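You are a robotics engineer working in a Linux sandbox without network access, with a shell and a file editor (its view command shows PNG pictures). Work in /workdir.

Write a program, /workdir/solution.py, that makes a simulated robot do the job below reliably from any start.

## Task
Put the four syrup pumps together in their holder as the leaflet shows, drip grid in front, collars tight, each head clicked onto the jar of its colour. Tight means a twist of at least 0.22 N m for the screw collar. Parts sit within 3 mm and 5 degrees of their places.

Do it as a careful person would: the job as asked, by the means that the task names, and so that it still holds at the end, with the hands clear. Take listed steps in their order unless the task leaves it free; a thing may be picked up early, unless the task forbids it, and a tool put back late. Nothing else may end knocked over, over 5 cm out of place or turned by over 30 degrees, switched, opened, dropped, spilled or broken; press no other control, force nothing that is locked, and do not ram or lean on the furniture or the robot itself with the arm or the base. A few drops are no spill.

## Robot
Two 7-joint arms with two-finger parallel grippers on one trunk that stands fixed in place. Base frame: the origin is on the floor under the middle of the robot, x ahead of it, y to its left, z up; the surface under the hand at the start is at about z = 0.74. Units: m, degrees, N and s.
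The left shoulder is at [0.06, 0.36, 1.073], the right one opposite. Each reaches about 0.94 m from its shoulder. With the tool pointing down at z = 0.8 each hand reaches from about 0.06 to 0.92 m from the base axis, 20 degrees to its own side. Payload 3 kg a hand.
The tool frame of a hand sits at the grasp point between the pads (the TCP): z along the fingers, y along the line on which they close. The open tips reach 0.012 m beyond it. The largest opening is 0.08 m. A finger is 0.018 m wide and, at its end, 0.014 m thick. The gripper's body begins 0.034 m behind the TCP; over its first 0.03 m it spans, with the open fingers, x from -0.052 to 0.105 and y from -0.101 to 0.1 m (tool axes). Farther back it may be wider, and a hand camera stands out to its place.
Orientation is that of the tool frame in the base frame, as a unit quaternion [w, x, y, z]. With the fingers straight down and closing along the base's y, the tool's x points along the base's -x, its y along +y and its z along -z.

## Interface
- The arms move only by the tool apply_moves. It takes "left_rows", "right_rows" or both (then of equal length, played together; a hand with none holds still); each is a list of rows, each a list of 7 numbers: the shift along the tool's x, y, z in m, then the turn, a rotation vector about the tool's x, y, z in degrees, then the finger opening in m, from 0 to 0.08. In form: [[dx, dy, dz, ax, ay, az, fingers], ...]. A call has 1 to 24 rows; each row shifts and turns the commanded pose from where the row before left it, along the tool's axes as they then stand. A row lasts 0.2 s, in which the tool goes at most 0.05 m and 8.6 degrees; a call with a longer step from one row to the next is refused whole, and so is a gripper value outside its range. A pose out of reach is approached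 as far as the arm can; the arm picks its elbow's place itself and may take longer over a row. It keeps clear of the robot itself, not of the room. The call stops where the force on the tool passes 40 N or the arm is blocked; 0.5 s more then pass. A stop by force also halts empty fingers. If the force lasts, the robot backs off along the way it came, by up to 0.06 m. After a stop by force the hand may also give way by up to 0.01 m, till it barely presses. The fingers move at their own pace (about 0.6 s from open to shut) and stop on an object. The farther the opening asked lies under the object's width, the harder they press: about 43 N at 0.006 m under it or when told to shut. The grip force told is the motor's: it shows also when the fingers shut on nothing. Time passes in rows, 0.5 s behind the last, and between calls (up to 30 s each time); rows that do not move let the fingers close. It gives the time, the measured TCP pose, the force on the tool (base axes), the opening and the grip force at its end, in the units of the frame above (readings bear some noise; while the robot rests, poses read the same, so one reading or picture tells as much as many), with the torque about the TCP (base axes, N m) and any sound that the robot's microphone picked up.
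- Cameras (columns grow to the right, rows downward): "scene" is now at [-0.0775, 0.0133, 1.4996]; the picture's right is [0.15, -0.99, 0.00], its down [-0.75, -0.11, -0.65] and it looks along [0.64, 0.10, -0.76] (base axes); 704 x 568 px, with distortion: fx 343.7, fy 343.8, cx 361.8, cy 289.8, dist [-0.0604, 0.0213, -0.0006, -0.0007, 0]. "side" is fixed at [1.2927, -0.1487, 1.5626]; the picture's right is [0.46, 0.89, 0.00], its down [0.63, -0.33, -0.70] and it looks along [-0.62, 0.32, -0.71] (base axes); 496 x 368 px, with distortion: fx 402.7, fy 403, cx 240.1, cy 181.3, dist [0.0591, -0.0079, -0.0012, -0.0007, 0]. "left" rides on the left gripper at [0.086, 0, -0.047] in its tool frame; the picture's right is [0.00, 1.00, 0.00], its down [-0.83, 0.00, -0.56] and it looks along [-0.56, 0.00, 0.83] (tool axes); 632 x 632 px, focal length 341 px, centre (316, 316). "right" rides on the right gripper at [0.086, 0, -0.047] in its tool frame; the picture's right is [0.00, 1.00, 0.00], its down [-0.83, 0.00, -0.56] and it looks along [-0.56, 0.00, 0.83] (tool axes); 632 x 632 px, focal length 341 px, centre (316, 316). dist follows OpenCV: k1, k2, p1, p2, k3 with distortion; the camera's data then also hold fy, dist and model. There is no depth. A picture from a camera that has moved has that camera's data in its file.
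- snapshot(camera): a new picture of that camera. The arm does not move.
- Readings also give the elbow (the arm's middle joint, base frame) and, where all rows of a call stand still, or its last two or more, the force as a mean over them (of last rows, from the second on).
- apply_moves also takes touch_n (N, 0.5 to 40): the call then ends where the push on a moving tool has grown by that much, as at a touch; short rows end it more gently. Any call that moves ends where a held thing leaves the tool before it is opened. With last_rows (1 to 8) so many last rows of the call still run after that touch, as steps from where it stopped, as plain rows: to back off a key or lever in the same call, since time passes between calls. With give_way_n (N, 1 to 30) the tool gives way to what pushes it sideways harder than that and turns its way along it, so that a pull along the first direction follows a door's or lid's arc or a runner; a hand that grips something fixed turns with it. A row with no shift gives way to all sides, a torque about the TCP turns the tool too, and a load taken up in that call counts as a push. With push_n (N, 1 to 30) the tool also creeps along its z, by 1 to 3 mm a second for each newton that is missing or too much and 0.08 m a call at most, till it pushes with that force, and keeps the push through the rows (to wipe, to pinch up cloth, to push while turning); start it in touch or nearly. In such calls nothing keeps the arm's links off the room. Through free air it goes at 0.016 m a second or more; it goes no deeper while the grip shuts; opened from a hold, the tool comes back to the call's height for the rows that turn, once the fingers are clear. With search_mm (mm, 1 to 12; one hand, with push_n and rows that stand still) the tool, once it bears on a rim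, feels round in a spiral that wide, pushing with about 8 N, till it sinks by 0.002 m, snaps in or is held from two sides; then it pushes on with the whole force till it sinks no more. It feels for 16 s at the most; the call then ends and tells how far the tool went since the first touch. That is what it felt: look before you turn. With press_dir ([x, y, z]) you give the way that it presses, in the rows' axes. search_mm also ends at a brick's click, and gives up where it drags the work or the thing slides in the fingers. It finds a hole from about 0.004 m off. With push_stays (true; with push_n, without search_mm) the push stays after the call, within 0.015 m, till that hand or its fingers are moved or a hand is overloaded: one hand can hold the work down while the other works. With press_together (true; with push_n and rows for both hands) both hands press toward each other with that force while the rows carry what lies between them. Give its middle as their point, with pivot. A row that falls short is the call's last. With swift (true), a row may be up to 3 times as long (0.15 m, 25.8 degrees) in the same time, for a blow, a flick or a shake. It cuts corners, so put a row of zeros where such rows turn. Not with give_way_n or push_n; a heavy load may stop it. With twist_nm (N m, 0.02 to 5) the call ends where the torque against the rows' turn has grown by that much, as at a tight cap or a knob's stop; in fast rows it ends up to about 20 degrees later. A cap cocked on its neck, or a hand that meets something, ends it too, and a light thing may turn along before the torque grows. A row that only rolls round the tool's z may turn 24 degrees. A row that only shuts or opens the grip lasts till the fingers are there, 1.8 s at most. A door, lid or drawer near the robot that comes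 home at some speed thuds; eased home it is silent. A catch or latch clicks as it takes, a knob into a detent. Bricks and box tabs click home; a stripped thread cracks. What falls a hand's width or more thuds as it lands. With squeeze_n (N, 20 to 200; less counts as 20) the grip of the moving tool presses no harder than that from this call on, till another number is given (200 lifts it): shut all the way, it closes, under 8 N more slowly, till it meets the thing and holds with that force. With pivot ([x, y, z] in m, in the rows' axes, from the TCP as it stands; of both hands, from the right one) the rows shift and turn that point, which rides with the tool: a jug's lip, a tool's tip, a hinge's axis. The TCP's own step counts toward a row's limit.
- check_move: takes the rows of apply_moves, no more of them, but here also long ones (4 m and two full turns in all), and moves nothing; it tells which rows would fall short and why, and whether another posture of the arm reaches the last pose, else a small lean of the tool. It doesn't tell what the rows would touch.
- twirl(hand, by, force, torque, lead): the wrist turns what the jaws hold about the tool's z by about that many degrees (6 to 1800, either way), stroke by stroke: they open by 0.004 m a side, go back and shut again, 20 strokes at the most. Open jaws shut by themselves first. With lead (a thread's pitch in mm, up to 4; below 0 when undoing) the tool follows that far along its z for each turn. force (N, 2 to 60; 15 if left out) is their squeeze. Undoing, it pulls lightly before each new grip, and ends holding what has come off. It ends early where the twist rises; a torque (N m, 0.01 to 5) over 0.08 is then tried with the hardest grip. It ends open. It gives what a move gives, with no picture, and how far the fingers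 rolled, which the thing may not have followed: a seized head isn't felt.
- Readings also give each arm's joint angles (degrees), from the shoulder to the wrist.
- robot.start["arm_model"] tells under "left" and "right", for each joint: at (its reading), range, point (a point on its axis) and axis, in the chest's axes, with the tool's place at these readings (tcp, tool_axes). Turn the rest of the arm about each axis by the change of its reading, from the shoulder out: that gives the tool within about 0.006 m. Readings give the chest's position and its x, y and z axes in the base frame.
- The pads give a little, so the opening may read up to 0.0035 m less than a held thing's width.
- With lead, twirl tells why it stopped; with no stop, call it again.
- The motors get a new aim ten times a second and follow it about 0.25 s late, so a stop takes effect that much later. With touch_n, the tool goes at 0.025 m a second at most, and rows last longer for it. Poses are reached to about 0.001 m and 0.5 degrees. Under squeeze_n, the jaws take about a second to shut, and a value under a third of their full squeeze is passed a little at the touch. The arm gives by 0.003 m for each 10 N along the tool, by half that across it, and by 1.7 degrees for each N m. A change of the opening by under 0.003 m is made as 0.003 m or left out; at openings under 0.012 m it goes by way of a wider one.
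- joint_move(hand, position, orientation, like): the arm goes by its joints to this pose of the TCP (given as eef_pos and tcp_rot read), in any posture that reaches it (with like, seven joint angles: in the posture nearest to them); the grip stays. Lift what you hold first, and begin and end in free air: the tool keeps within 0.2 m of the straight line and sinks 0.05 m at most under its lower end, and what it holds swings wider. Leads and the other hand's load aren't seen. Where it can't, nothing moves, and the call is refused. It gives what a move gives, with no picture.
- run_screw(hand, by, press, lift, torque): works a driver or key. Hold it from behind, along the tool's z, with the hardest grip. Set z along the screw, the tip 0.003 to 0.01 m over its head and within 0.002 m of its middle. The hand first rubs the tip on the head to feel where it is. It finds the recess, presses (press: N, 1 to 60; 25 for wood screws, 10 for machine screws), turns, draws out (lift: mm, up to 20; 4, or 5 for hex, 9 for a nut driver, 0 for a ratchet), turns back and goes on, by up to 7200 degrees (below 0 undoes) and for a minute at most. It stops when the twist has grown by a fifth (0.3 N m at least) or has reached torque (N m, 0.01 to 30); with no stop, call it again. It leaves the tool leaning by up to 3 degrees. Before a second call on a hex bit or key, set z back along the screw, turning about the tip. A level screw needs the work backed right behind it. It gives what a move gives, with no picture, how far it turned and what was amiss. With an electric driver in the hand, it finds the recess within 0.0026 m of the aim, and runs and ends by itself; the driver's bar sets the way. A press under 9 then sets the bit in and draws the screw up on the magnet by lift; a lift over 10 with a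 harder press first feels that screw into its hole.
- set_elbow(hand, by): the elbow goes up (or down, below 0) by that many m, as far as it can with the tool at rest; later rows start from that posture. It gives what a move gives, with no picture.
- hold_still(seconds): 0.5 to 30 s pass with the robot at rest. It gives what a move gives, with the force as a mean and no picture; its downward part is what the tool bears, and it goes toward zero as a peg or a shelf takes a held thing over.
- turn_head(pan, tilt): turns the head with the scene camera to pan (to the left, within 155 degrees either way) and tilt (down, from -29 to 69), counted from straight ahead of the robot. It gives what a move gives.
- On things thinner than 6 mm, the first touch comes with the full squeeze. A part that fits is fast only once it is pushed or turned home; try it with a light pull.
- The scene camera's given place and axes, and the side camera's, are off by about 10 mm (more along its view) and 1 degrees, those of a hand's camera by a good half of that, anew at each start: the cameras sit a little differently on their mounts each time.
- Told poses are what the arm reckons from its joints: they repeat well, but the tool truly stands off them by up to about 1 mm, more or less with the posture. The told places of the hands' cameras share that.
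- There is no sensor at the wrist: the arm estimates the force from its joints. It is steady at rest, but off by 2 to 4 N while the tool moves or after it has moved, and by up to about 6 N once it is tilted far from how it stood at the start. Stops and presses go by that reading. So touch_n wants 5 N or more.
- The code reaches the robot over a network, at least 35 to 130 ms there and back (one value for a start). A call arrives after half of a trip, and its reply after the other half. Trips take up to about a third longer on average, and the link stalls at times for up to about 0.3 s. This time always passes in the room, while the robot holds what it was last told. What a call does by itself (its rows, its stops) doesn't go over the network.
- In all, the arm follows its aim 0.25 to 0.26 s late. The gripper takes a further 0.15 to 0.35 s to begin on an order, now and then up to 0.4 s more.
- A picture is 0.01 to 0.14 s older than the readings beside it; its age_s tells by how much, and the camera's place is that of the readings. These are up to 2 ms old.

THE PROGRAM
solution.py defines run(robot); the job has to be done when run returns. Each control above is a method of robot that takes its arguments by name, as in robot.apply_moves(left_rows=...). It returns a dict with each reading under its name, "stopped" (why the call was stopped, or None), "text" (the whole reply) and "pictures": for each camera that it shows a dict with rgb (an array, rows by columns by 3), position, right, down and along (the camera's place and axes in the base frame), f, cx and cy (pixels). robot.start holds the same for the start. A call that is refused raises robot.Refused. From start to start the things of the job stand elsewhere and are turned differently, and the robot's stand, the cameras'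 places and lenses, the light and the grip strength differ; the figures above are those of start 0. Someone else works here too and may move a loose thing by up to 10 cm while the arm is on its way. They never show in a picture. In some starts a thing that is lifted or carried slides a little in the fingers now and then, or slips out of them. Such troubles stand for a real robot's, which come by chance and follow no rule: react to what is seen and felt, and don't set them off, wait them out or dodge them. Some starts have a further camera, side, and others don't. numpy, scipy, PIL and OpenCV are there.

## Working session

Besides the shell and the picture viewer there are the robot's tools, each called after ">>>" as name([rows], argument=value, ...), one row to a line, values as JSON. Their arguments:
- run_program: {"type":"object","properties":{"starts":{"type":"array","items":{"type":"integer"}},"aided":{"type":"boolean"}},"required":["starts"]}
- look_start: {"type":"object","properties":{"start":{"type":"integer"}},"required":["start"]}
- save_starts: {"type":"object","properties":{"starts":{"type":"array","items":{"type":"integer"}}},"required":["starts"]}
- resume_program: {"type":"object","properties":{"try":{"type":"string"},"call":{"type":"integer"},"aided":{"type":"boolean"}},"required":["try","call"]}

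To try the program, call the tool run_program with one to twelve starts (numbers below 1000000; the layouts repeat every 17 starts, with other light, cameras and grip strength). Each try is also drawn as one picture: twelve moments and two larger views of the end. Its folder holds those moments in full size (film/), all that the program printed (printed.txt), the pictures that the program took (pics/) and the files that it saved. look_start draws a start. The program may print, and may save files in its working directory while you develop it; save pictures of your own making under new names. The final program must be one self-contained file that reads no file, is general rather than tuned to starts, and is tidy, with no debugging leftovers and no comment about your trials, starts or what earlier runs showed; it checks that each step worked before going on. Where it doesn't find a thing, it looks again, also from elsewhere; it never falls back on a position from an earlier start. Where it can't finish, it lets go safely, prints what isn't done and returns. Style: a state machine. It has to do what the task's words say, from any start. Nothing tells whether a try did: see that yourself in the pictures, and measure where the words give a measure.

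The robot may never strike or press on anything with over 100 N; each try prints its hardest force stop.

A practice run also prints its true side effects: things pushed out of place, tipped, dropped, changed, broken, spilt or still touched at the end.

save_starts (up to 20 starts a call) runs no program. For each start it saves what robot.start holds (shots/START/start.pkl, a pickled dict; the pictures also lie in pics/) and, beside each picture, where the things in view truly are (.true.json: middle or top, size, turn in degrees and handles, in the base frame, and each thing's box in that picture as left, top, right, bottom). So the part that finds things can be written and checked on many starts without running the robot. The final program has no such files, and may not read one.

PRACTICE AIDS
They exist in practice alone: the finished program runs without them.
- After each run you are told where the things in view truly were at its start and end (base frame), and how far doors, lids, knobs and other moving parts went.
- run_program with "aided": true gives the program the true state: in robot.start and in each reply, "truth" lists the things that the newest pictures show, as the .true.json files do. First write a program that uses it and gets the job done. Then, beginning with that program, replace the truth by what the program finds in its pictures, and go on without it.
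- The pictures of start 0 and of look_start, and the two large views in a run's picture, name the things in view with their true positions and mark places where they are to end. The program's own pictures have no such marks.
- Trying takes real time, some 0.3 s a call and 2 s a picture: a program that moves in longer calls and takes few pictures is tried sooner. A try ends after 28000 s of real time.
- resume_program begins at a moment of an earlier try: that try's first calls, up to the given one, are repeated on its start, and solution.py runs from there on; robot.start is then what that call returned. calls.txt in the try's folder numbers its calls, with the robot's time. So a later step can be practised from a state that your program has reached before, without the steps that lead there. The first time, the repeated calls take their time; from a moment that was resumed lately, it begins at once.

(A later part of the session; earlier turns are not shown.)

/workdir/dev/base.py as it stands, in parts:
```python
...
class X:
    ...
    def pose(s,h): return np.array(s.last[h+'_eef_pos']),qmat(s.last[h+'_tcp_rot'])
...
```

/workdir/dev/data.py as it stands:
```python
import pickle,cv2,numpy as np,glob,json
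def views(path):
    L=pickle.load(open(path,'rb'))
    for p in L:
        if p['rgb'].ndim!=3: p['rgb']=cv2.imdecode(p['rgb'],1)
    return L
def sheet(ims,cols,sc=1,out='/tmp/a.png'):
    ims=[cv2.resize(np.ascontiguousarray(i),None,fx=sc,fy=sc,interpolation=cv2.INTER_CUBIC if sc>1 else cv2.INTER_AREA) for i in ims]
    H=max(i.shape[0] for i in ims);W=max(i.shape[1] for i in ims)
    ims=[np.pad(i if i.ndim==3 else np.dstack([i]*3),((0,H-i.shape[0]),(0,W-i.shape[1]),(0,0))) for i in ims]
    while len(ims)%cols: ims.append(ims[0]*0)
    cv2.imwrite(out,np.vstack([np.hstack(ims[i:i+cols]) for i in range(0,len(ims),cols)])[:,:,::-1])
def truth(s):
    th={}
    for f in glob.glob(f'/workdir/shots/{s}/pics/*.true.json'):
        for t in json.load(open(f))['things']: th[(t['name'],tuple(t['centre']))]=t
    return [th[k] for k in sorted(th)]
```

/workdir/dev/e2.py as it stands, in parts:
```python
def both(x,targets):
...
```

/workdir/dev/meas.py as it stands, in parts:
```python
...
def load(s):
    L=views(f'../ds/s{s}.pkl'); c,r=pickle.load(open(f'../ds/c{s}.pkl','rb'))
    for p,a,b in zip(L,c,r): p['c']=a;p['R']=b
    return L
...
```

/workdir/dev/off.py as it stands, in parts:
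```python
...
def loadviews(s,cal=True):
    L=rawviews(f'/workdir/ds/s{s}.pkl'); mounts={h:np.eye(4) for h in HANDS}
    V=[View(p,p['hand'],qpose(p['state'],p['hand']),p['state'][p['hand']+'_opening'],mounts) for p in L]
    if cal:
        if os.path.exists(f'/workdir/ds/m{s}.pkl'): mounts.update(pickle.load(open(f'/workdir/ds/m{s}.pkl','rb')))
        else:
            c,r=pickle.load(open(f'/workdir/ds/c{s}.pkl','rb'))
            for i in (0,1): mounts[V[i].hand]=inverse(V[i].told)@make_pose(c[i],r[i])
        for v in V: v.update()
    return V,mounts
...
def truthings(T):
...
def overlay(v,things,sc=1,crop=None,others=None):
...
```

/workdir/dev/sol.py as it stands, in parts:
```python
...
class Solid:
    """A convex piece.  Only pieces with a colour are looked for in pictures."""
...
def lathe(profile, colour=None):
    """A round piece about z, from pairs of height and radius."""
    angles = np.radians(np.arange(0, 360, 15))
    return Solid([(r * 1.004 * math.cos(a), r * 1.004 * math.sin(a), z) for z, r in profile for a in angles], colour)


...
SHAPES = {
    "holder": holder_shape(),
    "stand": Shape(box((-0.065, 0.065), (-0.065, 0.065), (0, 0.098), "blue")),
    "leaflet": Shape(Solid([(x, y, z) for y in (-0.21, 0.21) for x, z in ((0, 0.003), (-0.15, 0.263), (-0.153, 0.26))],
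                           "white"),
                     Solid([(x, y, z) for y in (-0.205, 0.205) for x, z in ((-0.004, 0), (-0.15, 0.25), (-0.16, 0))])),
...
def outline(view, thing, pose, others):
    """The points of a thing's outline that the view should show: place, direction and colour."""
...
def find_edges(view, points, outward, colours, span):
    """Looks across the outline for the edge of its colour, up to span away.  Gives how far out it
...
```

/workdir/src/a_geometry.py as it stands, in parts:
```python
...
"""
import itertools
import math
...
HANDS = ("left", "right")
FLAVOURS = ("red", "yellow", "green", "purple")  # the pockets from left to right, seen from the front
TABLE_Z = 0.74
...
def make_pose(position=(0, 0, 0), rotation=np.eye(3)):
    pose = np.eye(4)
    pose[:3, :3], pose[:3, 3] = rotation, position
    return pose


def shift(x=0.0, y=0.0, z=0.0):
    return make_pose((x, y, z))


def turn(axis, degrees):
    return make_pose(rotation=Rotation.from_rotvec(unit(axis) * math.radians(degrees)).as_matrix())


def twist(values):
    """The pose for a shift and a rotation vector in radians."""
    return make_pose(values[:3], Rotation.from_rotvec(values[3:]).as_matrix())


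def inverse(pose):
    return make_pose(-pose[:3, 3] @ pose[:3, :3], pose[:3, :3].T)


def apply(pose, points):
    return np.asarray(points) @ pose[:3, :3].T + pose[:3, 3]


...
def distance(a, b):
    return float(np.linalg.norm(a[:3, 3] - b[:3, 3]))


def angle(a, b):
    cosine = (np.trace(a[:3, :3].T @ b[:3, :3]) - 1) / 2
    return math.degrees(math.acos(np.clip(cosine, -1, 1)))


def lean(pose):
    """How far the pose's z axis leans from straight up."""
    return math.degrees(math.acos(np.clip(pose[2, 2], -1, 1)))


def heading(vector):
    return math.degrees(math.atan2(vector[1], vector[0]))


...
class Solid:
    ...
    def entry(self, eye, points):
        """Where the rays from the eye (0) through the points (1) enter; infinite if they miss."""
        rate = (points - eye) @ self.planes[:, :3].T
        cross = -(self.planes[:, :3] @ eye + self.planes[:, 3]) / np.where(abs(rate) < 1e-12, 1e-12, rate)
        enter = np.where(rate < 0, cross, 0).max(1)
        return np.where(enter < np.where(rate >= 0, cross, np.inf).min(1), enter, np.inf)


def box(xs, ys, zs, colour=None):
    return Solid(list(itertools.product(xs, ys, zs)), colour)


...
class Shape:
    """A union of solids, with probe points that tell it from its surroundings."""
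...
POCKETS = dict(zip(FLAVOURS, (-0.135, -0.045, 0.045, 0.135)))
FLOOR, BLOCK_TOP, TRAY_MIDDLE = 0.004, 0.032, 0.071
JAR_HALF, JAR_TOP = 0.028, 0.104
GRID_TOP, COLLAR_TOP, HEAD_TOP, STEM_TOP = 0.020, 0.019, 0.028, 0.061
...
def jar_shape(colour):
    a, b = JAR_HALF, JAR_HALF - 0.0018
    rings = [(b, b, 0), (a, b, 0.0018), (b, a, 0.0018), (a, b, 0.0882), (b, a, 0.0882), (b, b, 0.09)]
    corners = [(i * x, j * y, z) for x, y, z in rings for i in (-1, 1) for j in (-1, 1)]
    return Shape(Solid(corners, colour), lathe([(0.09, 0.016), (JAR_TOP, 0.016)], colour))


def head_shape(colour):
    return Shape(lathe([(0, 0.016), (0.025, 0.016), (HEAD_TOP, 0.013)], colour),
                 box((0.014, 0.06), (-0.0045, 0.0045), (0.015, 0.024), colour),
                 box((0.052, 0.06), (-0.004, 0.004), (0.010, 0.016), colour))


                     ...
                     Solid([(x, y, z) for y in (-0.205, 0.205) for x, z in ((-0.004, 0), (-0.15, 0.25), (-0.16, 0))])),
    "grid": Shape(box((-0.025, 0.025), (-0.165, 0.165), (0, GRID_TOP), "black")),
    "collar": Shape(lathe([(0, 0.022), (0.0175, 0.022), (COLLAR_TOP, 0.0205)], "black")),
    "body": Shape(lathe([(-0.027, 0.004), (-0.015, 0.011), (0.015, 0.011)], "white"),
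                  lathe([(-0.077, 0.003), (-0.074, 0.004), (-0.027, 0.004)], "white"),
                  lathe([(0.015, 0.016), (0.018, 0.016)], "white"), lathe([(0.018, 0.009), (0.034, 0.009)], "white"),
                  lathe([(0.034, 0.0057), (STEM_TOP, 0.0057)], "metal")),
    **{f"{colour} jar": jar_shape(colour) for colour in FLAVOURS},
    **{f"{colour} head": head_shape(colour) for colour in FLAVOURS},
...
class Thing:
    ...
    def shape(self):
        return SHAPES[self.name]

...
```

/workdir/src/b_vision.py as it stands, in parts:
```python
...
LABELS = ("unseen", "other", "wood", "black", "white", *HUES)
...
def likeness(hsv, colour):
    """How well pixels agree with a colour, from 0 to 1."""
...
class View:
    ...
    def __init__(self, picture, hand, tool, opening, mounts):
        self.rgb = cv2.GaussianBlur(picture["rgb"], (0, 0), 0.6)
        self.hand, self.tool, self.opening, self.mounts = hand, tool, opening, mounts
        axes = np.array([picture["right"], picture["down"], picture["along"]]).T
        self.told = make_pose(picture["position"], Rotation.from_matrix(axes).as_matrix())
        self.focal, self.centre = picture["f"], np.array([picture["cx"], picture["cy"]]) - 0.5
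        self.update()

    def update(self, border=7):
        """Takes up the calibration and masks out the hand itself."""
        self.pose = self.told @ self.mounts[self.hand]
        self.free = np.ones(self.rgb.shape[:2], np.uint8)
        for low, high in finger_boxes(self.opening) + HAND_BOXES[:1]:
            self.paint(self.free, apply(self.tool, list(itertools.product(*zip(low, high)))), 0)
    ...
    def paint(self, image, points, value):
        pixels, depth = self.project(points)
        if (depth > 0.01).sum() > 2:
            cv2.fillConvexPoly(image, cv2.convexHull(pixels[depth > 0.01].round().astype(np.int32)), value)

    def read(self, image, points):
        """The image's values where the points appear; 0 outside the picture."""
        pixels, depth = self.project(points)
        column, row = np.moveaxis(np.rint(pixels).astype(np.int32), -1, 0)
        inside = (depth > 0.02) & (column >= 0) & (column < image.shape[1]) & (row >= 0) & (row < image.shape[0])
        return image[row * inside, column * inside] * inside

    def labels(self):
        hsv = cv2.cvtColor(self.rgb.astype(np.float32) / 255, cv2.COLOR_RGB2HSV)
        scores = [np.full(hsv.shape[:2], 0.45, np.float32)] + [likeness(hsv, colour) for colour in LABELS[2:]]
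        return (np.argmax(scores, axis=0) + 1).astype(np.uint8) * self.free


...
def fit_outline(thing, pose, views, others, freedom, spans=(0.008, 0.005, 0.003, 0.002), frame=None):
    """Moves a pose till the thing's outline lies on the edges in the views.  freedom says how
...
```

```bash
cd /workdir/src; python3 - <<'EOF'
s=open('a_geometry.py').read()
s=s.replace('''    **{f"{colour} jar": jar_shape''','''    "open pads": Shape(*(box((-0.0095, 0.0083), (side * 0.0403, side * 0.0496), (-0.0048, 0.0105), "black")
                         for side in (-1, 1))),
    **{f"{colour} jar": jar_shape''')
open('a_geometry.py','w').write(s)
EOF
cat > c_calib.py <<'EOF'


# ---------------------------------------------------------------- calibration

def match_features(views):
    """Rows of two views' numbers and of the rays, in their cameras' axes, to a feature in both."""
    sift, features, rows = cv2.SIFT_create(2000, contrastThreshold=0.015), [], [np.zeros((0, 8))]
    for number, view in enumerate(views):
        keys, marks = sift.detectAndCompute(cv2.cvtColor(view.rgb, cv2.COLOR_RGB2GRAY), view.free)
        if len(keys) > 10:
            rays = np.c_[(np.array([key.pt for key in keys]) - 0.25 - view.centre) / view.focal, np.ones(len(keys))]
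            features.append((number, rays, np.sqrt(marks / np.maximum(marks.sum(1, keepdims=True), 1))))
    for (i, rays_i, marks_i), (j, rays_j, marks_j) in itertools.combinations(features, 2):
        gaps = 1 - marks_i @ marks_j.T
        partner, (best, second) = gaps.argmin(1), np.partition(gaps, 1, axis=1)[:, :2].T
        good = (gaps.argmin(0)[partner] == np.arange(len(partner))) & (best < 0.64 * second)
        rows.append(np.c_[np.tile((i, j), (good.sum(), 1)), rays_i[good], rays_j[partner[good]]])
    return np.vstack(rows)


def sight_pads(views):
    """Where a camera has its hand's grasp point, in its own axes, from the open finger pads."""
    view = copy.copy(views[0])
    view.rgb = np.median([other.rgb for other in views], axis=0).astype(np.uint8)
    view.free = np.ones_like(view.free)
    fit = fit_outline(Thing("open pads"), view.tool, [view], [], (0.005,) * 3 + (0,) * 3, (0.004, 0.002, 0.001, 0.001))
    return apply(inverse(view.pose), fit.pose[:3, 3]) if fit.quality > 0.6 else None


def calibrate(views, mounts):
    """Finds how the hand cameras sit on their mounts: rays to the same feature must meet, and the
    finger pads must appear where they are.  Gives the rays' typical miss in pixels."""
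    told, sides = np.array([view.told for view in views]), [HANDS.index(view.hand) for view in views]
    own = {hand: [view for view in views if view.hand == hand] for hand in HANDS}

    def misses(values, pairs):
        poses = told @ np.array([twist(values[:6]), twist(values[6:])])[sides]
        first, second = poses[pairs[:, 0].astype(int)], poses[pairs[:, 1].astype(int)]
        a = np.einsum("nij,nj->ni", first[:, :3, :3], pairs[:, 2:5])
        b = np.einsum("nij,nj->ni", second[:, :3, :3], pairs[:, 5:])
        base, normal = second[:, :3, 3] - first[:, :3, 3], np.cross(a, b)
        size = np.maximum(np.linalg.norm(normal, axis=1), 1e-9)
        depths = np.array([np.sum(np.cross(base, ray) * normal, axis=1) / size ** 2 for ray in (a, b)])
        return np.sum(base * normal, axis=1) / size / np.maximum(np.hypot(*depths), 1e-3) * views[0].focal, depths

    def residuals(values, pairs, pads, width):
        miss = misses(values, pairs)[0] / width
        off = [apply(own[hand][0].told @ twist(mount), pads[hand]) - own[hand][0].tool[:3, 3]
               for hand, mount in zip(HANDS, values.reshape(2, 6)) if pads.get(hand) is not None]
        return np.r_[np.sign(miss) * np.sqrt(np.log1p(miss ** 2)), values / 0.01, np.ravel(off) / 5e-5]

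    pairs, values, pads = match_features(views), np.zeros(12), {}
    miss, depths = misses(values, pairs)
    pairs = pairs[(abs(miss) < 25) & (depths.min(0) > 0.1) & (depths.max(0) < 1.2)]
    for width in (5.0, 1.5, 0.7):
        values = least_squares(residuals, values, x_scale=0.01, args=(pairs, pads, width)).x
        mounts.update(zip(HANDS, (twist(values[:6]), twist(values[6:]))))
        for view in views:
            view.update()
        pads = {hand: sight_pads(own[hand]) for hand in HANDS} if width < 2 else {}
    return float(np.median(abs(misses(values, pairs)[0]))) if len(pairs) > 100 else math.inf
EOF
sed -i 's/^import itertools$/import copy\nimport itertools/' a_geometry.py
python3 - <<'EOF'
s=open('/workdir/src/b_vision.py').read()
s=s.replace('''        self.update()

    def update(self, border=7):
        """Takes up the calibration and masks out the hand itself."""
        self.pose = self.told @ self.mounts[self.hand]
''','''        self.update()

    def update(self):
        """Takes up the calibration and masks out the hand itself."""
        self.pose = self.told @ self.mounts.get(self.hand, np.eye(4))
        border = 5 if self.hand in self.mounts else 35
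''')
open('/workdir/src/b_vision.py','w').write(s)
s=open('/workdir/dev/off.py').read()
s=s.replace("mounts={h:np.eye(4) for h in HANDS}","mounts={}")
open('/workdir/dev/off.py','w').write(s)
EOF
cd ../dev; cat > t4.py <<'EOF'
from off import *
for s in range(17):
    V,m=loadviews(s,False); t=time.time(); e=calibrate(V,m); pickle.dump(m,open(f'../ds/m{s}.pkl','wb')); print(s,round(e,2),round(time.time()-t,1),end=' | ')
EOF
cat > t1.py <<'EOF'
from off import *
E={}
for s in range(17):
    V,m=loadviews(s); T=truthings(truth(s)); t0=time.time(); rng=np.random.default_rng(0)
    for t in T:
        fr=(.01,.01,.01,10,10,10) if t.kind=='body' else (.01,.01,.01,0,0,0 if t.kind=='collar' else 10)
        p0=t.pose@twist(np.r_[rng.normal(0,.002,2),0,0,0,0.05 if t.kind!='grid' else .01])
        f=fit_outline(t,p0,V,[u for u in T if u is not t],fr)
        d=(apply(f.pose,t.shape.middle)-t.middle)*1e3
        a=np.degrees(np.arccos(np.clip(f.pose[:3,2]@t.pose[:3,2],-1,1))) if t.kind in('body','collar') else angle(f.pose,t.pose)
        E.setdefault(t.kind,[]).append([*d,a,f.quality,f.count])
np.set_printoptions(precision=2,suppress=True,linewidth=150)
for k,e in E.items(): e=np.array(e); print(k,'med',np.median(e,0),'mad',np.median(abs(e-np.median(e,0)),0)*1.48,'minq',e[:,4].min().round(2))
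EOF
python3 t1.py; python3 t4.py; echo; python3 t1.py
```

```text
grid med [   0.17   -0.38   -1.83    0.32    0.75 1443.  ] mad [ 0.67  0.38  1.07  0.19  0.06 26.64] minq 0.56
jar med [   0.18   -0.24   -2.36    0.38    0.66 1475.5 ] mad [  0.69   0.65   1.     0.36   0.07 319.68] minq 0.49
head med [  -0.09   -0.14    0.77    0.3     0.89 1150.  ] mad [  0.54   0.68   0.99   0.28   0.04 365.56] minq 0.76
body med [  -0.37   -0.23    0.36    1.67    0.75 2098.  ] mad [  0.81   0.75   1.33   0.77   0.12 334.48] minq 0.18
collar med [ -0.07  -0.31   0.01   0.     0.85 962.5 ] mad [  0.6    0.7    0.96   0.     0.07 182.78] minq 0.56
0 0.7 2.3 | 1 0.46 2.7 | 2 0.55 3.1 | 3 0.45 3.5 | 4 0.5 3.3 | 5 0.49 3.4 | 6 0.49 4.0 | 7 0.4 3.0 | 8 0.84 3.4 | 9 0.41 3.0 | 10 0.53 2.9 | 11 0.47 2.5 | 12 0.49 3.1 | 13 0.55 3.3 | 14 0.78 3.0 | 15 0.56 3.2 | 16 0.43 2.6 | 
grid med [   0.09   -0.15   -1.13    0.29    0.75 1442.  ] mad [ 0.6   0.29  0.56  0.17  0.07 26.64] minq 0.57
jar med [   0.25   -0.22   -2.11    0.37    0.66 1454.5 ] mad [  0.7    0.69   0.73   0.36   0.07 341.14] minq 0.48
head med [  -0.     -0.15    1.23    0.34    0.9  1152.  ] mad [  0.76   0.62   0.59   0.29   0.05 344.84] minq 0.78
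body med [  -0.2    -0.04    1.05    1.64    0.75 2102.5 ] mad [  0.7    0.75   0.81   0.75   0.13 324.12] minq 0.18
collar med [  0.08  -0.1    0.84   0.     0.85 956.  ] mad [  0.67   0.64   0.48   0.     0.08 190.92] minq 0.59
```

```bash
cd /workdir/dev; cat > t5.py <<'EOF'
from off import *
D=[(loadviews(s)[0],truthings(truth(s))) for s in (1,3,7,9,12,16)]
def jar(c,p):
    a,r,top,neck,rn,bot=p; b=a-r
    rings=[(b,b,bot),(a,b,bot+r),(b,a,bot+r),(a,b,top-r),(b,a,top-r),(b,b,top)]
    return Shape(Solid([(i*x,j*y,z) for x,y,z in rings for i in(-1,1) for j in(-1,1)],c),lathe([(top,rn),(neck,rn)],c))
def grid(c,p):
    a,b,top,r=p
    return Shape(Solid([(i*x,j*y,z) for x,y,z in [(a,b,0),(a,b,top-r),(a-r,b-r,top)] for i in(-1,1) for j in(-1,1)],'black'))
def head(c,p):
    r,top,ch,w,l,z0,z1=p
    return Shape(lathe([(0,r),(top-ch,r),(top,r-ch)],c),box((0.014,l),(-w,w),(z0,z1),c),box((0.052,l),(-0.004,0.004),(0.010,0.016),c))
def collar(c,p):
    r,top,ch=p; return Shape(lathe([(0,r),(top-ch,r),(top,r-ch)],'black'))
def body(c,p):
    tip,rt,cone0,cone1,rc,f0,rf,boss,rb,top,rs=p
    return Shape(lathe([(cone0,rt),(cone1,rc),(f0,rc)],"white"),lathe([(tip,rt-.001),(tip+.002,rt),(cone0,rt)],"white"),lathe([(f0,rf),(f0+.003,rf)],"white"),lathe([(f0+.003,rb),(boss,rb)],"white"),lathe([(boss,rs),(top-.001,rs),(top,rs-.001)],"metal"))
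for kind,mk,p in (('jar',jar,[.028,.0018,.09,.104,.016,0]),('grid',grid,[.025,.165,.02,.0005]),('head',head,[.016,.028,.003,.0045,.06,.015,.024]),('collar',collar,[.022,.019,.0015]),('body',body,[-.077,.004,-.027,-.015,.011,.015,.016,.034,.009,.061,.0057])):
    p=np.array(p); items=[(V,t,[u for u in T if u is not t]) for V,T in D for t in [t for t in T if t.kind==kind and (kind!='body' or t.pose[2,3]<0.7545)][:2]]
    def setp(p):
        for n in {t.name for _,t,_ in items}: SHAPES[n]=mk(n.split()[0],p)
    def cost():
        c=[]
        for V,t,o in items:
            for v in V:
                P,O,C=outline(v,t,t.pose,[])
                if len(P): off,cl,px=find_edges(v,P,O,C,0.002); c.append(cl/(1+(off/0.0008)**2))
        return np.concatenate(c).mean()
    for it in range(3):
        setp(p)
        for V,t,o in items: t.pose=fit_outline(t,t.pose,V,o,(.01,.01,.0005,10,10,10) if kind=='body' else (.01,.01,0,0,0,10*(kind!='collar')),spans=(.003,.002)).pose
        c0=cost()
        for k in range(len(p)):
            d=np.eye(len(p))[k]*0.0004; setp(p+d); a=cost(); setp(p-d); b=cost(); setp(p); c=cost()
            p=p+d*np.clip((a-b)/max(2*(2*c-a-b),1e-4),-2,2)
            if kind=='grid': p[3]=max(p[3],.0005)
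        print(kind,round(c0,3),(p*1e3).round(1).tolist(),flush=True)
EOF
time python3 t5.py
```

```text
jar 0.263 [27.3, 1.8, 89.2, 103.2, 15.6, -0.0]
jar 0.336 [27.3, 2.2, 88.4, 102.4, 14.8, 0.1]
jar 0.359 [27.6, 2.5, 88.1, 102.1, 15.0, 0.2]
grid 0.273 [24.5, 164.2, 19.2, 0.5]
grid 0.298 [24.7, 164.4, 19.0, 0.5]
grid 0.302 [24.8, 164.4, 18.9, 0.5]
head 0.48 [15.8, 28.6, 3.4, 4.2, 59.2, 15.8, 24.8]
head 0.521 [15.7, 28.8, 3.4, 4.0, 58.8, 16.6, 25.6]
head 0.536 [15.7, 28.8, 3.4, 3.9, 58.8, 17.4, 25.5]
collar 0.486 [21.7, 19.8, 1.4]
collar 0.54 [21.5, 20.0, 1.4]
collar 0.549 [21.5, 20.1, 1.4]
body 0.455 [-76.5, 4.1, -27.0, -15.1, 11.2, 15.3, 16.0, 33.2, 9.1, 60.8, 5.6]
body 0.472 [-76.4, 4.1, -26.8, -14.6, 11.2, 15.3, 15.9, 32.8, 9.2, 60.2, 5.6]
body 0.48 [-76.4, 4.1, -26.8, -14.5, 11.2, 15.3, 15.9, 32.8, 9.2, 59.8, 5.6]
real	1m7.072s
user	1m5.827s
sys	0m0.414s
```

```bash
cd /workdir/src; python3 - <<'EOF'
s=open('a_geometry.py').read()
s=s.replace("(-0.0048, 0.0105)","(-0.0041, 0.0112)")
s=s.replace('''    a, b = JAR_HALF, JAR_HALF - 0.0018
    rings = [(b, b, 0), (a, b, 0.0018), (b, a, 0.0018), (a, b, 0.0882), (b, a, 0.0882), (b, b, 0.09)]''','''    a, b = JAR_HALF, JAR_HALF - 0.0028
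    rings = [(b, b, 0), (a, b, 0.0028), (b, a, 0.0028), (a, b, 0.085), (b, a, 0.085), (b, b, 0.088)]''')
s=s.replace("lathe([(0.09, 0.016), (JAR_TOP, 0.016)], colour)","lathe([(0.088, 0.0155), (JAR_TOP, 0.0155)], colour)")
s=s.replace("box((0.014, 0.06), (-0.0045, 0.0045), (0.015, 0.024), colour)","box((0.014, 0.0595), (-0.0042, 0.0042), (0.0165, 0.0245), colour)")
s=s.replace("box((0.052, 0.06), (-0.004, 0.004), (0.010, 0.016), colour)","box((0.052, 0.0595), (-0.004, 0.004), (0.010, 0.017), colour)")
s=s.replace('''Shape(box((-0.025, 0.025), (-0.165, 0.165), (0, GRID_TOP), "black"))''','''Shape(Solid([(i * x, j * y, z) for i in (-1, 1) for j in (-1, 1) for x, y, z in
                         ((0.025, 0.165, 0), (0.025, 0.165, 0.018), (0.023, 0.163, GRID_TOP))], "black"))''')
s=s.replace("(0.034, 0.009)","(0.033, 0.009)").replace("(0.034, 0.0057)","(0.033, 0.0057)").replace("(-0.077, 0.003)","(-0.0765, 0.003)")
open('a_geometry.py','w').write(s)
EOF
cat > d_search.py <<'EOF'


# ---------------------------------------------------------------- finding things

CELL = 0.004
LYING = make_pose((0, 0, 0.0133)) @ turn(Y, 83)  # a pump body rests on its tube's tip and its flange


def probes(thing):
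    """Points of a thing, by colour, that should show that colour, and points round it that should not."""
    if thing.kind == "holder":
        return {colour: (np.array([(0.036, y + dy, BLOCK_TOP) for dy in np.arange(-0.026, 0.027, 0.0065)]),
                         np.array([(0.036 + dx, y + dy, BLOCK_TOP) for dx, dy in
                                   ((0, -0.035), (0, 0.035), (0.012, -0.02), (0.012, 0), (0.012, 0.02))]))
                for colour, y in POCKETS.items()}
    solids = [solid for solid in thing.shape.solids if solid.colour in LABELS]
    chance = np.random.default_rng(0)
    skin = np.vstack([solid.cloud[chance.integers(len(solid.cloud), size=600)] for solid in solids])
    points = skin + chance.uniform(-1, 1, skin.shape) * (0.02 if thing.kind == "leaflet" else 0.012)
    depth = thing.shape.depth(points)
    inside, outside = points[depth > 0.0015], points[(depth < -0.005) & (depth > -0.012)]
    return {solids[0].colour: tuple(chance.permutation(part)[:110] for part in (inside, outside))}


def rests(kind, tumbled):
    """The ways in which a kind of thing may lie on the table, at every heading."""
    ways = {"body": [LYING]}.get(kind, [np.eye(4)])
    if tumbled:
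        ways = ways + {"jar": [shift(z=JAR_HALF) @ turn(Y, 90)], "grid": [shift(z=0.025) @ turn(Y, 90)],
                       "collar": [shift(z=0.022) @ turn(Y, 90)],
                       "head": [shift(z=HEAD_TOP) @ turn(X, 180), *(shift(z=0.016) @ turn(X, a) for a in (90, -90))]
                       }.get(kind, [])
    step = {"holder": 2, "grid": 3, "leaflet": 3, "stand": 5, "body": 5}.get(kind, 10)
    return [turn(Z, yaw) @ way for way in ways for yaw in range(0, 360, step)
            if yaw < {"collar": 1, "jar": 90, "stand": 90, "grid": 180}.get(kind, 360) or lean(way) > 1]


def attitudes(kind):
    """Every way in which a kind of thing may be turned."""
    step = 8 if kind == "body" else 22
    rolls = {"jar": range(0, 90, step), "head": range(0, 360, step), "grid": range(0, 180, step)}.get(kind, [0])
    return [turn(Z, yaw) @ turn(Y, tilt) @ turn(Z, roll) for tilt in range(0, 181, step) for roll in rolls
            for yaw in np.arange(0, 360, step / max(math.sin(math.radians(tilt)), 0.01))]


class Volume:
    """Cells of the space over the table, with the share of the views that see each colour there."""

    def __init__(self, views, low, high, known):
        self.corner = np.array([*low, TABLE_Z + CELL / 2])
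        axes = [np.arange(a, b, CELL, dtype=np.float32) for a, b in zip(self.corner, (*high, TABLE_Z + 0.18))]
        self.points = np.stack(np.meshgrid(*axes, indexing="ij"), -1)
        counts = np.zeros((len(LABELS), *self.points.shape[:3]), np.uint8)
        for view in views:
            labels = view.labels(known)
            for level, z in enumerate(axes[2]):
                seen = view.flatten(labels, (*low, z), counts.shape[1:3])
                counts[..., level] += seen == np.arange(len(LABELS))[:, None, None]
        self.counts = dict(zip(LABELS, counts))
        self.seen = len(views) - self.counts["unseen"]
        self.taken = np.zeros(self.seen.shape, bool)
        for thing in known:
            self.take(thing)

    def take(self, thing):
        """Marks the cells that a thing fills."""
        corners = (apply(thing.pose, thing.shape.corners) - self.corner) / CELL
        part = tuple(slice(max(0, int(a) - 1), max(0, int(b) + 2)) for a, b in zip(corners.min(0), corners.max(0)))
        points = apply(inverse(thing.pose), self.points[part].reshape(-1, 3))
        if len(points):
            self.taken[part] |= (thing.shape.depth(points) > -0.002).reshape(self.taken[part].shape)

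    def share(self, colour):
        """Wood behind a cell proves it empty; anything else may only have stood in the way."""
        own, wood = self.counts[colour].astype(np.float32), self.counts["wood"]
        return own / (own + 1.5 * wood + 0.5 * (self.seen - own - wood) + 0.4) * ~self.taken

    def search(self, thing, ways, resting, most):
        """The poses at which the cells agree best with a thing, each at a place of its own."""
        marks = probes(thing)
        shares = {colour: self.share(colour) for colour in marks}
        colour, (inside, _) = next(iter(marks.items()))
        anchor = inside[np.linalg.norm(inside - np.median(inside, axis=0) * (1, 1, 0.5), axis=1).argmin()]
        anchor = np.zeros(3) if thing.kind == "body" else anchor
        strength = ndimage.uniform_filter(shares[colour], 2 if thing.kind in ("holder", "head") else 3)
        border = math.ceil(2 * thing.shape.radius / CELL)
        padded = {key: np.pad(value, border, constant_values=0) for key, value in shares.items()}
        strides = np.array(padded[colour].strides) // padded[colour].itemsize
        found, starts = [], {}
        for way in ways:
            height = apply(way, anchor)[2]
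            level = min(int(height / CELL), strength.shape[2] - 1) if resting else None
            if level not in starts:
                here = strength * (np.arange(strength.shape[2]) == level) if resting else strength
                cells = np.argwhere(here > 0.3)
                starts[level] = cells[np.argsort(-here[tuple(cells.T)])[:8000]]
            cells = starts[level]
            score, index = np.zeros(len(cells)), (cells + border) @ strides
            for key, groups in marks.items():
                for sign, points in zip((1, -1), groups):
                    offsets = np.rint((points - anchor) @ way[:3, :3].T / CELL).astype(int) @ strides
                    score += sign / len(marks) * padded[key].ravel()[index[:, None] + offsets].mean(1)
            for k in np.argsort(-score)[:60]:
                place = self.corner + CELL * cells[k]
                place[2] = TABLE_Z + height if resting else place[2]
                found.append((score[k], make_pose(place - way[:3, :3] @ anchor, way[:3, :3])))
        best = []
        for score, pose in sorted(found, key=lambda entry: -entry[0]):
            if score > 0.1 and len(best) < most and all(distance(pose, other) > 0.02 for _, other in best):
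                best.append((score, pose))
        return best
EOF
python3 - <<'EOF'
s=open('/workdir/src/b_vision.py').read()
i=s.index('    def labels(self):'); j=s.index('\n\n# -----',i)
s=s[:i]+'''    def flatten(self, image, corner, size):
        """The image's values on a level grid of cells that begins at the corner."""
        lens = np.array([[self.focal, 0, self.centre[0]], [0, self.focal, self.centre[1]], [0, 0, 1]])
        mapping = lens @ self.pose[:3, :3].T @ np.c_[CELL * Y, CELL * X, corner - self.pose[:3, 3]]
        ahead = mapping[2, 0] * np.arange(size[1]) + mapping[2, 1] * np.arange(size[0])[:, None] + mapping[2, 2] > 0.02
        return cv2.warpPerspective(image, mapping, size[::-1], flags=cv2.INTER_NEAREST | cv2.WARP_INVERSE_MAP) * ahead

    def labels(self, known):
        """Each pixel's place in LABELS.  White on the leaflet or a jar tells nothing, and on the
        holder only what is lighter than its grey counts as white."""
        hsv = cv2.cvtColor(self.rgb.astype(np.float32) / 255, cv2.COLOR_RGB2HSV)
        scores = [np.full(hsv.shape[:2], 0.45, np.float32)] + [likeness(hsv, colour) for colour in LABELS[2:]]
        labels = (np.argmax(scores, axis=0) + 1).astype(np.uint8) * self.free
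        white = labels == LABELS.index("white")
        for thing in known:
            if thing.kind in ("leaflet", "jar", "holder"):
                covered = np.zeros_like(labels)
                self.paint(covered, apply(thing.pose, thing.shape.cloud), 1)
                covered = white & (covered > 0)
                if thing.kind != "holder":
                    labels[covered] = LABELS.index("unseen")
                elif covered.any():
                    grey = np.median(hsv[covered, 2])
                    labels[covered & (hsv[..., 2] < 1.15 * grey)] = LABELS.index("other" if grey < 0.65 else "unseen")
        return labels
'''+s[j:]
open('/workdir/src/b_vision.py','w').write(s)
EOF
cd ../dev; python3 t4.py >/dev/null; cat > t6.py <<'EOF'
from off import *
FREE={'body':(.01,.01,.01,10,10,10),'collar':(.01,.01,.0005,0,0,0)}
for s in map(int,sys.argv[1:]):
    V,m=loadviews(s); T=truthings(truth(s)); t0=time.time()
    vol=Volume(V,(0.2,-0.8),(1.08,0.8),[]); known=[]; print(s,'vol',round(time.time()-t0,1),end=' ')
    for name,n in [('holder',1),('leaflet',1),('stand',1)]+[(c+' jar',1) for c in FLAVOURS]+[('grid',1)]+[(c+' head',1) for c in FLAVOURS]+[('collar',4),('body',4)]:
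        t=Thing(name); t0=time.time()
        if name=='body': vol=Volume(V,(0.2,-0.8),(1.08,0.8),known)
        c=vol.search(t,attitudes(t.kind) if name=='body' else rests(t.kind,False),name!='body',n+(3 if n>1 else 1)); out=[]
        for k,(sc,p) in enumerate(c):
            f=fit_outline(t,p,V,known,FREE.get(t.kind,(.01,.01,.0005,0,0,10)),spans=(.02,.01,.005,.003) if name=='leaflet' else (.008,.005,.003,.002))
            e=min([np.linalg.norm(apply(f.pose,t.shape.middle)-u.middle)*1e3 for u in T if u.name==name]+[999])
            out.append('%.2f/%.2f'%(sc,f.quality)+('!' if (e<4)!=(k<n) and e!=999 else ''))
            if k<n: u=Thing(name,f.pose); known.append(u); vol.take(u)
        print(name[0]+t.kind[:2],' '.join(out),end=' | ')
    print(round(time.time()-t0,1))
    pickle.dump([(t.name,t.pose) for t in known],open(f'../ds/w{s}.pkl','wb'))
sheet([overlay(V[i],known) for i in (2,3,4,10)],2,1.2)
EOF
time python3 t6.py 7 8 9
```

```text
7 vol 2.9 hho 0.91/0.86 0.41/0.50 | lle 0.30/0.18 0.29/0.21 | sst 0.53/0.92 0.44/0.38 | rja 0.49/0.77 0.42/0.44 | yja 0.41/0.26! 0.37/0.30 | gja 0.45/0.64 0.42/0.02 | pja 0.44/0.69 0.40/0.25 | ggr 0.70/0.82 0.69/0.71 | rhe 0.79/0.94 0.46/0.08 | yhe 0.75/0.88 0.47/0.48! | ghe 0.81/0.87 0.40/0.11 | phe 0.77/0.91 0.39/0.10 | cco 0.75/0.87 0.73/0.89 0.72/0.89 0.69/0.87 | bbo 0.78/0.39! 0.77/0.88 0.73/0.85 0.73/0.26! 0.71/0.89! 0.70/0.32 0.62/0.29 | 7.9
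8 vol 2.9 hho 0.92/0.90 0.48/0.59 | lle 0.36/0.66 0.34/0.24 | sst 0.52/0.92 0.46/0.13 | rja 0.45/0.20! 0.43/0.18 | yja 0.40/0.77 0.37/0.21 | gja 0.44/0.24! 0.39/0.25 | pja 0.42/0.23! 0.40/0.71! | ggr 0.77/0.91 0.73/0.78 | rhe 0.80/0.95 0.55/0.16 | yhe 0.72/0.85 0.43/0.33 | ghe 0.78/0.93 0.43/0.10 | phe 0.77/0.85 0.45/0.33 | cco 0.74/0.84 0.70/0.82 0.68/0.82 0.57/0.88 | bbo 0.72/0.75 0.72/0.89 0.67/0.32! 0.61/0.33! 0.61/0.19 0.60/0.21 0.59/0.15 | 8.8
9 vol 2.5 hho 0.84/0.75 0.41/0.47 | lle 0.26/0.19 0.26/0.08 | sst 0.51/0.92 0.47/0.41 | rja 0.50/0.72 0.40/0.20 | yja 0.41/0.75 0.39/0.21 | gja 0.45/0.48 0.37/0.14 | pja 0.43/0.21! 0.39/0.17 | ggr 0.70/0.75 0.69/0.62 | rhe 0.76/0.89 0.42/0.28 | yhe 0.74/0.86 0.41/0.11 | ghe 0.79/0.88 0.45/0.05 | phe 0.76/0.91 0.57/0.18 | cco 0.76/0.90 0.76/0.90 0.71/0.97 0.69/0.72 | bbo 0.77/0.45! 0.76/0.86 0.74/0.39! 0.73/0.36! 0.71/0.90! 0.67/0.29 0.66/0.23 | 8.7
real	1m0.347s
user	0m58.715s
sys	0m5.566s
```

```bash
cd /workdir/src; python3 - <<'EOF'
s=open('d_search.py').read()
s=s.replace('''    solids = [solid for solid in thing.shape.solids if solid.colour in LABELS]
    chance = np.random.default_rng(0)
    skin = np.vstack([solid.cloud[chance.integers(len(solid.cloud), size=600)] for solid in solids])
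    points = skin + chance.uniform(-1, 1, skin.shape) * (0.02 if thing.kind == "leaflet" else 0.012)
''','''    if thing.kind == "leaflet":
        def rim(inset):
            along = [(y, inset) for y in np.arange(-0.2, 0.21, 0.02)]
            along += [(side * (0.21 - inset), up) for side in (-1, 1) for up in np.arange(0.01, 0.16, 0.015)]
            return np.array([(-0.5 * up if up > 0 else -up, y, max(0.003 + 0.866 * up, 0.002)) for y, up in along])
        return {"white": (rim(0.006), rim(-0.01))}
    solids = [solid for solid in thing.shape.solids if solid.colour in LABELS]
    chance = np.random.default_rng(0)
    skin = np.vstack([chance.choice(part, 300) for solid in solids for part in (solid.cloud, solid.corners)])
    points = skin + chance.uniform(-0.012, 0.012, skin.shape)
''')
s=s.replace('''    def share(self, colour):
        """Wood behind a cell proves it empty; anything else may only have stood in the way."""
        own, wood = self.counts[colour].astype(np.float32), self.counts["wood"]
        return own / (own + 1.5 * wood + 0.5 * (self.seen - own - wood) + 0.4) * ~self.taken
''','''    def share(self, colour, labelled):
        """Wood behind a cell proves it empty; anything else may only have stood in the way."""
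        own, wood = self.counts[colour].astype(np.float32), self.counts["wood"]
        rest = self.seen - own - wood - 0.8 * labelled * self.counts["white"]
        return own / (own + 1.5 * wood + 0.5 * rest + 0.4) * ~self.taken
''')
s=s.replace("self.share(colour) for colour in marks","self.share(colour, thing.kind == \"jar\") for colour in marks")
s=s.replace('''            if score > 0.1 and len(best) < most and all(distance(pose, other) > 0.02 for _, other in best):
                best.append((score, pose))
        return best
''','''            if score > 0.15 and len(best) < most and all(distance(pose, other) > 0.012 for _, other in best):
                best.append((score, pose))
        return best


def freedom(thing, pose):
    """How a fit may move a thing: only over the table where it stands on it, else in every way."""
    if thing.kind != "body" and lean(pose) < 3 and abs(pose[2, 3] - TABLE_Z) < 0.002:
        return 0.01, 0.01, 0, 0, 0, 10 * (thing.kind != "collar")
    return 0.01, 0.01, 0.01, 10, 10, 10


def best_fits(volume, thing, ways, resting, views, known, most):
    """The likeliest poses of a thing, refined by its outline, the best first."""
    poses = [pose for _, pose in volume.search(thing, ways, resting, most)]
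    if thing.kind == "body":
        poses += [pose @ turn(X, 180) for pose in poses]
    spans = (0.02, 0.01, 0.005, 0.003) if thing.kind in ("leaflet", "grid") else (0.008, 0.005, 0.003, 0.002)
    fits = [fit_outline(thing, pose, views, known, freedom(thing, pose), spans) for pose in poses]
    return sorted(fits, key=lambda fit: -fit.quality)
''')
open('d_search.py','w').write(s)
EOF
cd ../dev; cat > t6.py <<'EOF'
from off import *
for s in map(int,sys.argv[1:]):
    V,m=loadviews(s); T=truthings(truth(s)); t0=time.time()
    vol=Volume(V,(0.2,-0.8),(1.08,0.8),[]); known=[]; print(s,end=' ')
    for name,n in [('holder',1),('leaflet',1),('stand',1)]+[(c+' jar',1) for c in FLAVOURS]+[('grid',1)]+[(c+' head',1) for c in FLAVOURS]+[('collar',4),('body',4)]:
        t=Thing(name)
        if name=='body': vol=Volume(V,(0.2,-0.8),(1.08,0.8),known)
        F=best_fits(vol,t,attitudes(t.kind) if name=='body' else rests(t.kind,False),name!='body',V,known,{'body':24,'collar':10}.get(name,4)); out=[]; got=[]
        for f in F:
            u=Thing(name,f.pose)
            if any(np.linalg.norm(u.middle-g.middle)<0.03 for g in got): continue
            e=min([np.linalg.norm(u.middle-w.middle)*1e3 for w in T if w.name==name]+[999]); k=len(got); got.append(u)
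            if k<n+(n>1): out.append('%d'%(f.quality*100)+('!' if (e<4)!=(k<n) and e!=999 else ''))
            if k<n: known.append(u); vol.take(u)
        print(t.kind[:2] if name[:3] in('hol','lea','sta','red','gri','col','bod') else '',*out,end=' ')
    print('t',round(time.time()-t0,1),flush=True)
    pickle.dump([(t.name,t.pose) for t in known],open(f'../ds/w{s}.pkl','wb'))
EOF
(python3 t6.py 0 1 2 3 4 5 6 7 > /tmp/o1 &  python3 t6.py 8 9 10 11 12 13 14 15 16 > /tmp/o2; wait); cat /tmp/o1 /tmp/o2
```

```text
8 ho 88 le 95 st 91 ja 82  77  66  68 gr 88 he 94  84  91  84 co 87 83 81 78 bo 89 74 43! 24! 23 t 23.0
9 ho 75 le 93 st 91 ja 77  75  47  64 gr 75 he 88  85  88  90 co 97 89 89 71 bo 90 83 81 75 40 t 22.6
10 ho 87 le 76 st 87 ja 72  77  71  71 gr 79 he 91  77  88  89 co 87 86 82 81 bo 92 87 81 76 34 t 22.8
11 ho 84 le 95 st 91 ja 70  67  66  74 gr 88 he 96  94  92  91 co 91 88 84 83 bo 90 90 87 80 9 t 24.6
12 ho 91 le 95 st 92 ja 67  65  66  59 gr 79 he 95  44!  86  84 co 92 92 90 86 bo 83 83 79 76 35 t 24.4
13 ho 91 le 97 st 83 ja 81  78  76  70 gr 80 he 97  87  94  93 co 92 89 87 87 bo 93 83 34! 31! 27 t 24.4
14 ho 85 le 94 st 89 ja 80  78  57  74 gr 76 he 92  41!  90  86 co 93 89 87 85 bo 83 50! 30! 28! 24 t 24.4
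15 ho 91 le 91 st 91 ja 65  66  70  61 gr 77 he 93  89  91  90 co 91 88 86 80 bo 85 83 41! 30! 30 t 24.7
16 ho 86 le 93 st 89 ja 78  62  67  41 gr 72 he 97  86  94  96 co 96 90 89 83 bo 87 87 84 82 46 t 25.5
```

```bash
cd /workdir/dev; cat /tmp/o1; (timeout 400 python3 t6.py 0 1 2 3 4 5 6 7 2>&1 | tail -12)
```

```text
0 ho 87 le 80 st 97 ja 77  82  55  62 gr 72 he 92  85  90  77 co 97 94 89 85 bo 86 83 78 70 38 t 29.4
1 ho 85 le 94 st 90 ja 61  70  68  64 gr 78 he 96  87  93  90 co 90 88 86 80 bo 89 88 27! 22! 22 t 26.6
2 ho 93 le 95 st 91 ja 74  69  76  60 gr 83 he 95  87  92  85 co 97 94 88 83 bo 85 82 82 50! 40 t 28.2
3 ho 85 le 93 st 90 ja 72  73  58  64 gr 80 he 96  47!  87  94 co 93 89 88 88 bo 89 87 86 62 37 t 28.3
4 ho 92 le 89 st 84 ja 78  73  76  74 gr 78 he 95  93  89  86 co 97 88 87 85 bo 88 84 39! 34! 24 t 27.2
5 ho 86 le 95 st 92 ja 80  65  56  58 gr 80 he 93  81  94  75 co 95 88 84 77 bo 90 87 60! 29! 28 t 27.9
6 ho 88 le 95 st 91 ja 74  72  61  24! gr 87 he 95  84  94  87 co 98 91 88 87 bo 91 87 84 52! 45 t 30.2
7 ho 85 le 93 st 90 ja 77  35!  63  69 gr 81 he 93  87  86  90 co 89 89 87 86 bo 89 88 83 40! 35 t 30.9
```

```bash
cd /workdir/dev; cat > t7.py <<'EOF'
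from off import *
ims=[]
for s,c in ((1,'white'),(8,'white'),(14,'white'),(15,'white'),(12,'yellow'),(6,'purple')):
    V,m=loadviews(s); K=[Thing(n,p) for n,p in pickle.load(open(f'../ds/w{s}.pkl','rb'))]
    vol=Volume(V,(0.2,-0.8),(1.08,0.8),[k for k in K if k.kind!='body'] if c=='white' else [])
    sh=vol.share(c,False); im=(np.dstack([sh[...,:8].max(2),sh[...,:8].max(2),sh.max(2)])*255).astype(np.uint8); im=cv2.resize(im,None,fx=1.9,fy=1.9,interpolation=cv2.INTER_NEAREST)
    for L,col,r in ((truthings(truth(s)),(0,255,0),12),(K,(255,0,0),16)):
        for t in L:
            if t.name==('body' if c=='white' else c+(' head' if c=='yellow' else ' jar')): cv2.circle(im,tuple(((t.pose[:2,3]-[.2,-.8])/CELL*1.9).astype(int)[::-1].tolist()),r,col)
    ims.append(im[::-1,::-1])
sheet(ims,2,1)
EOF
python3 t7.py
```

```text
(no output)
```

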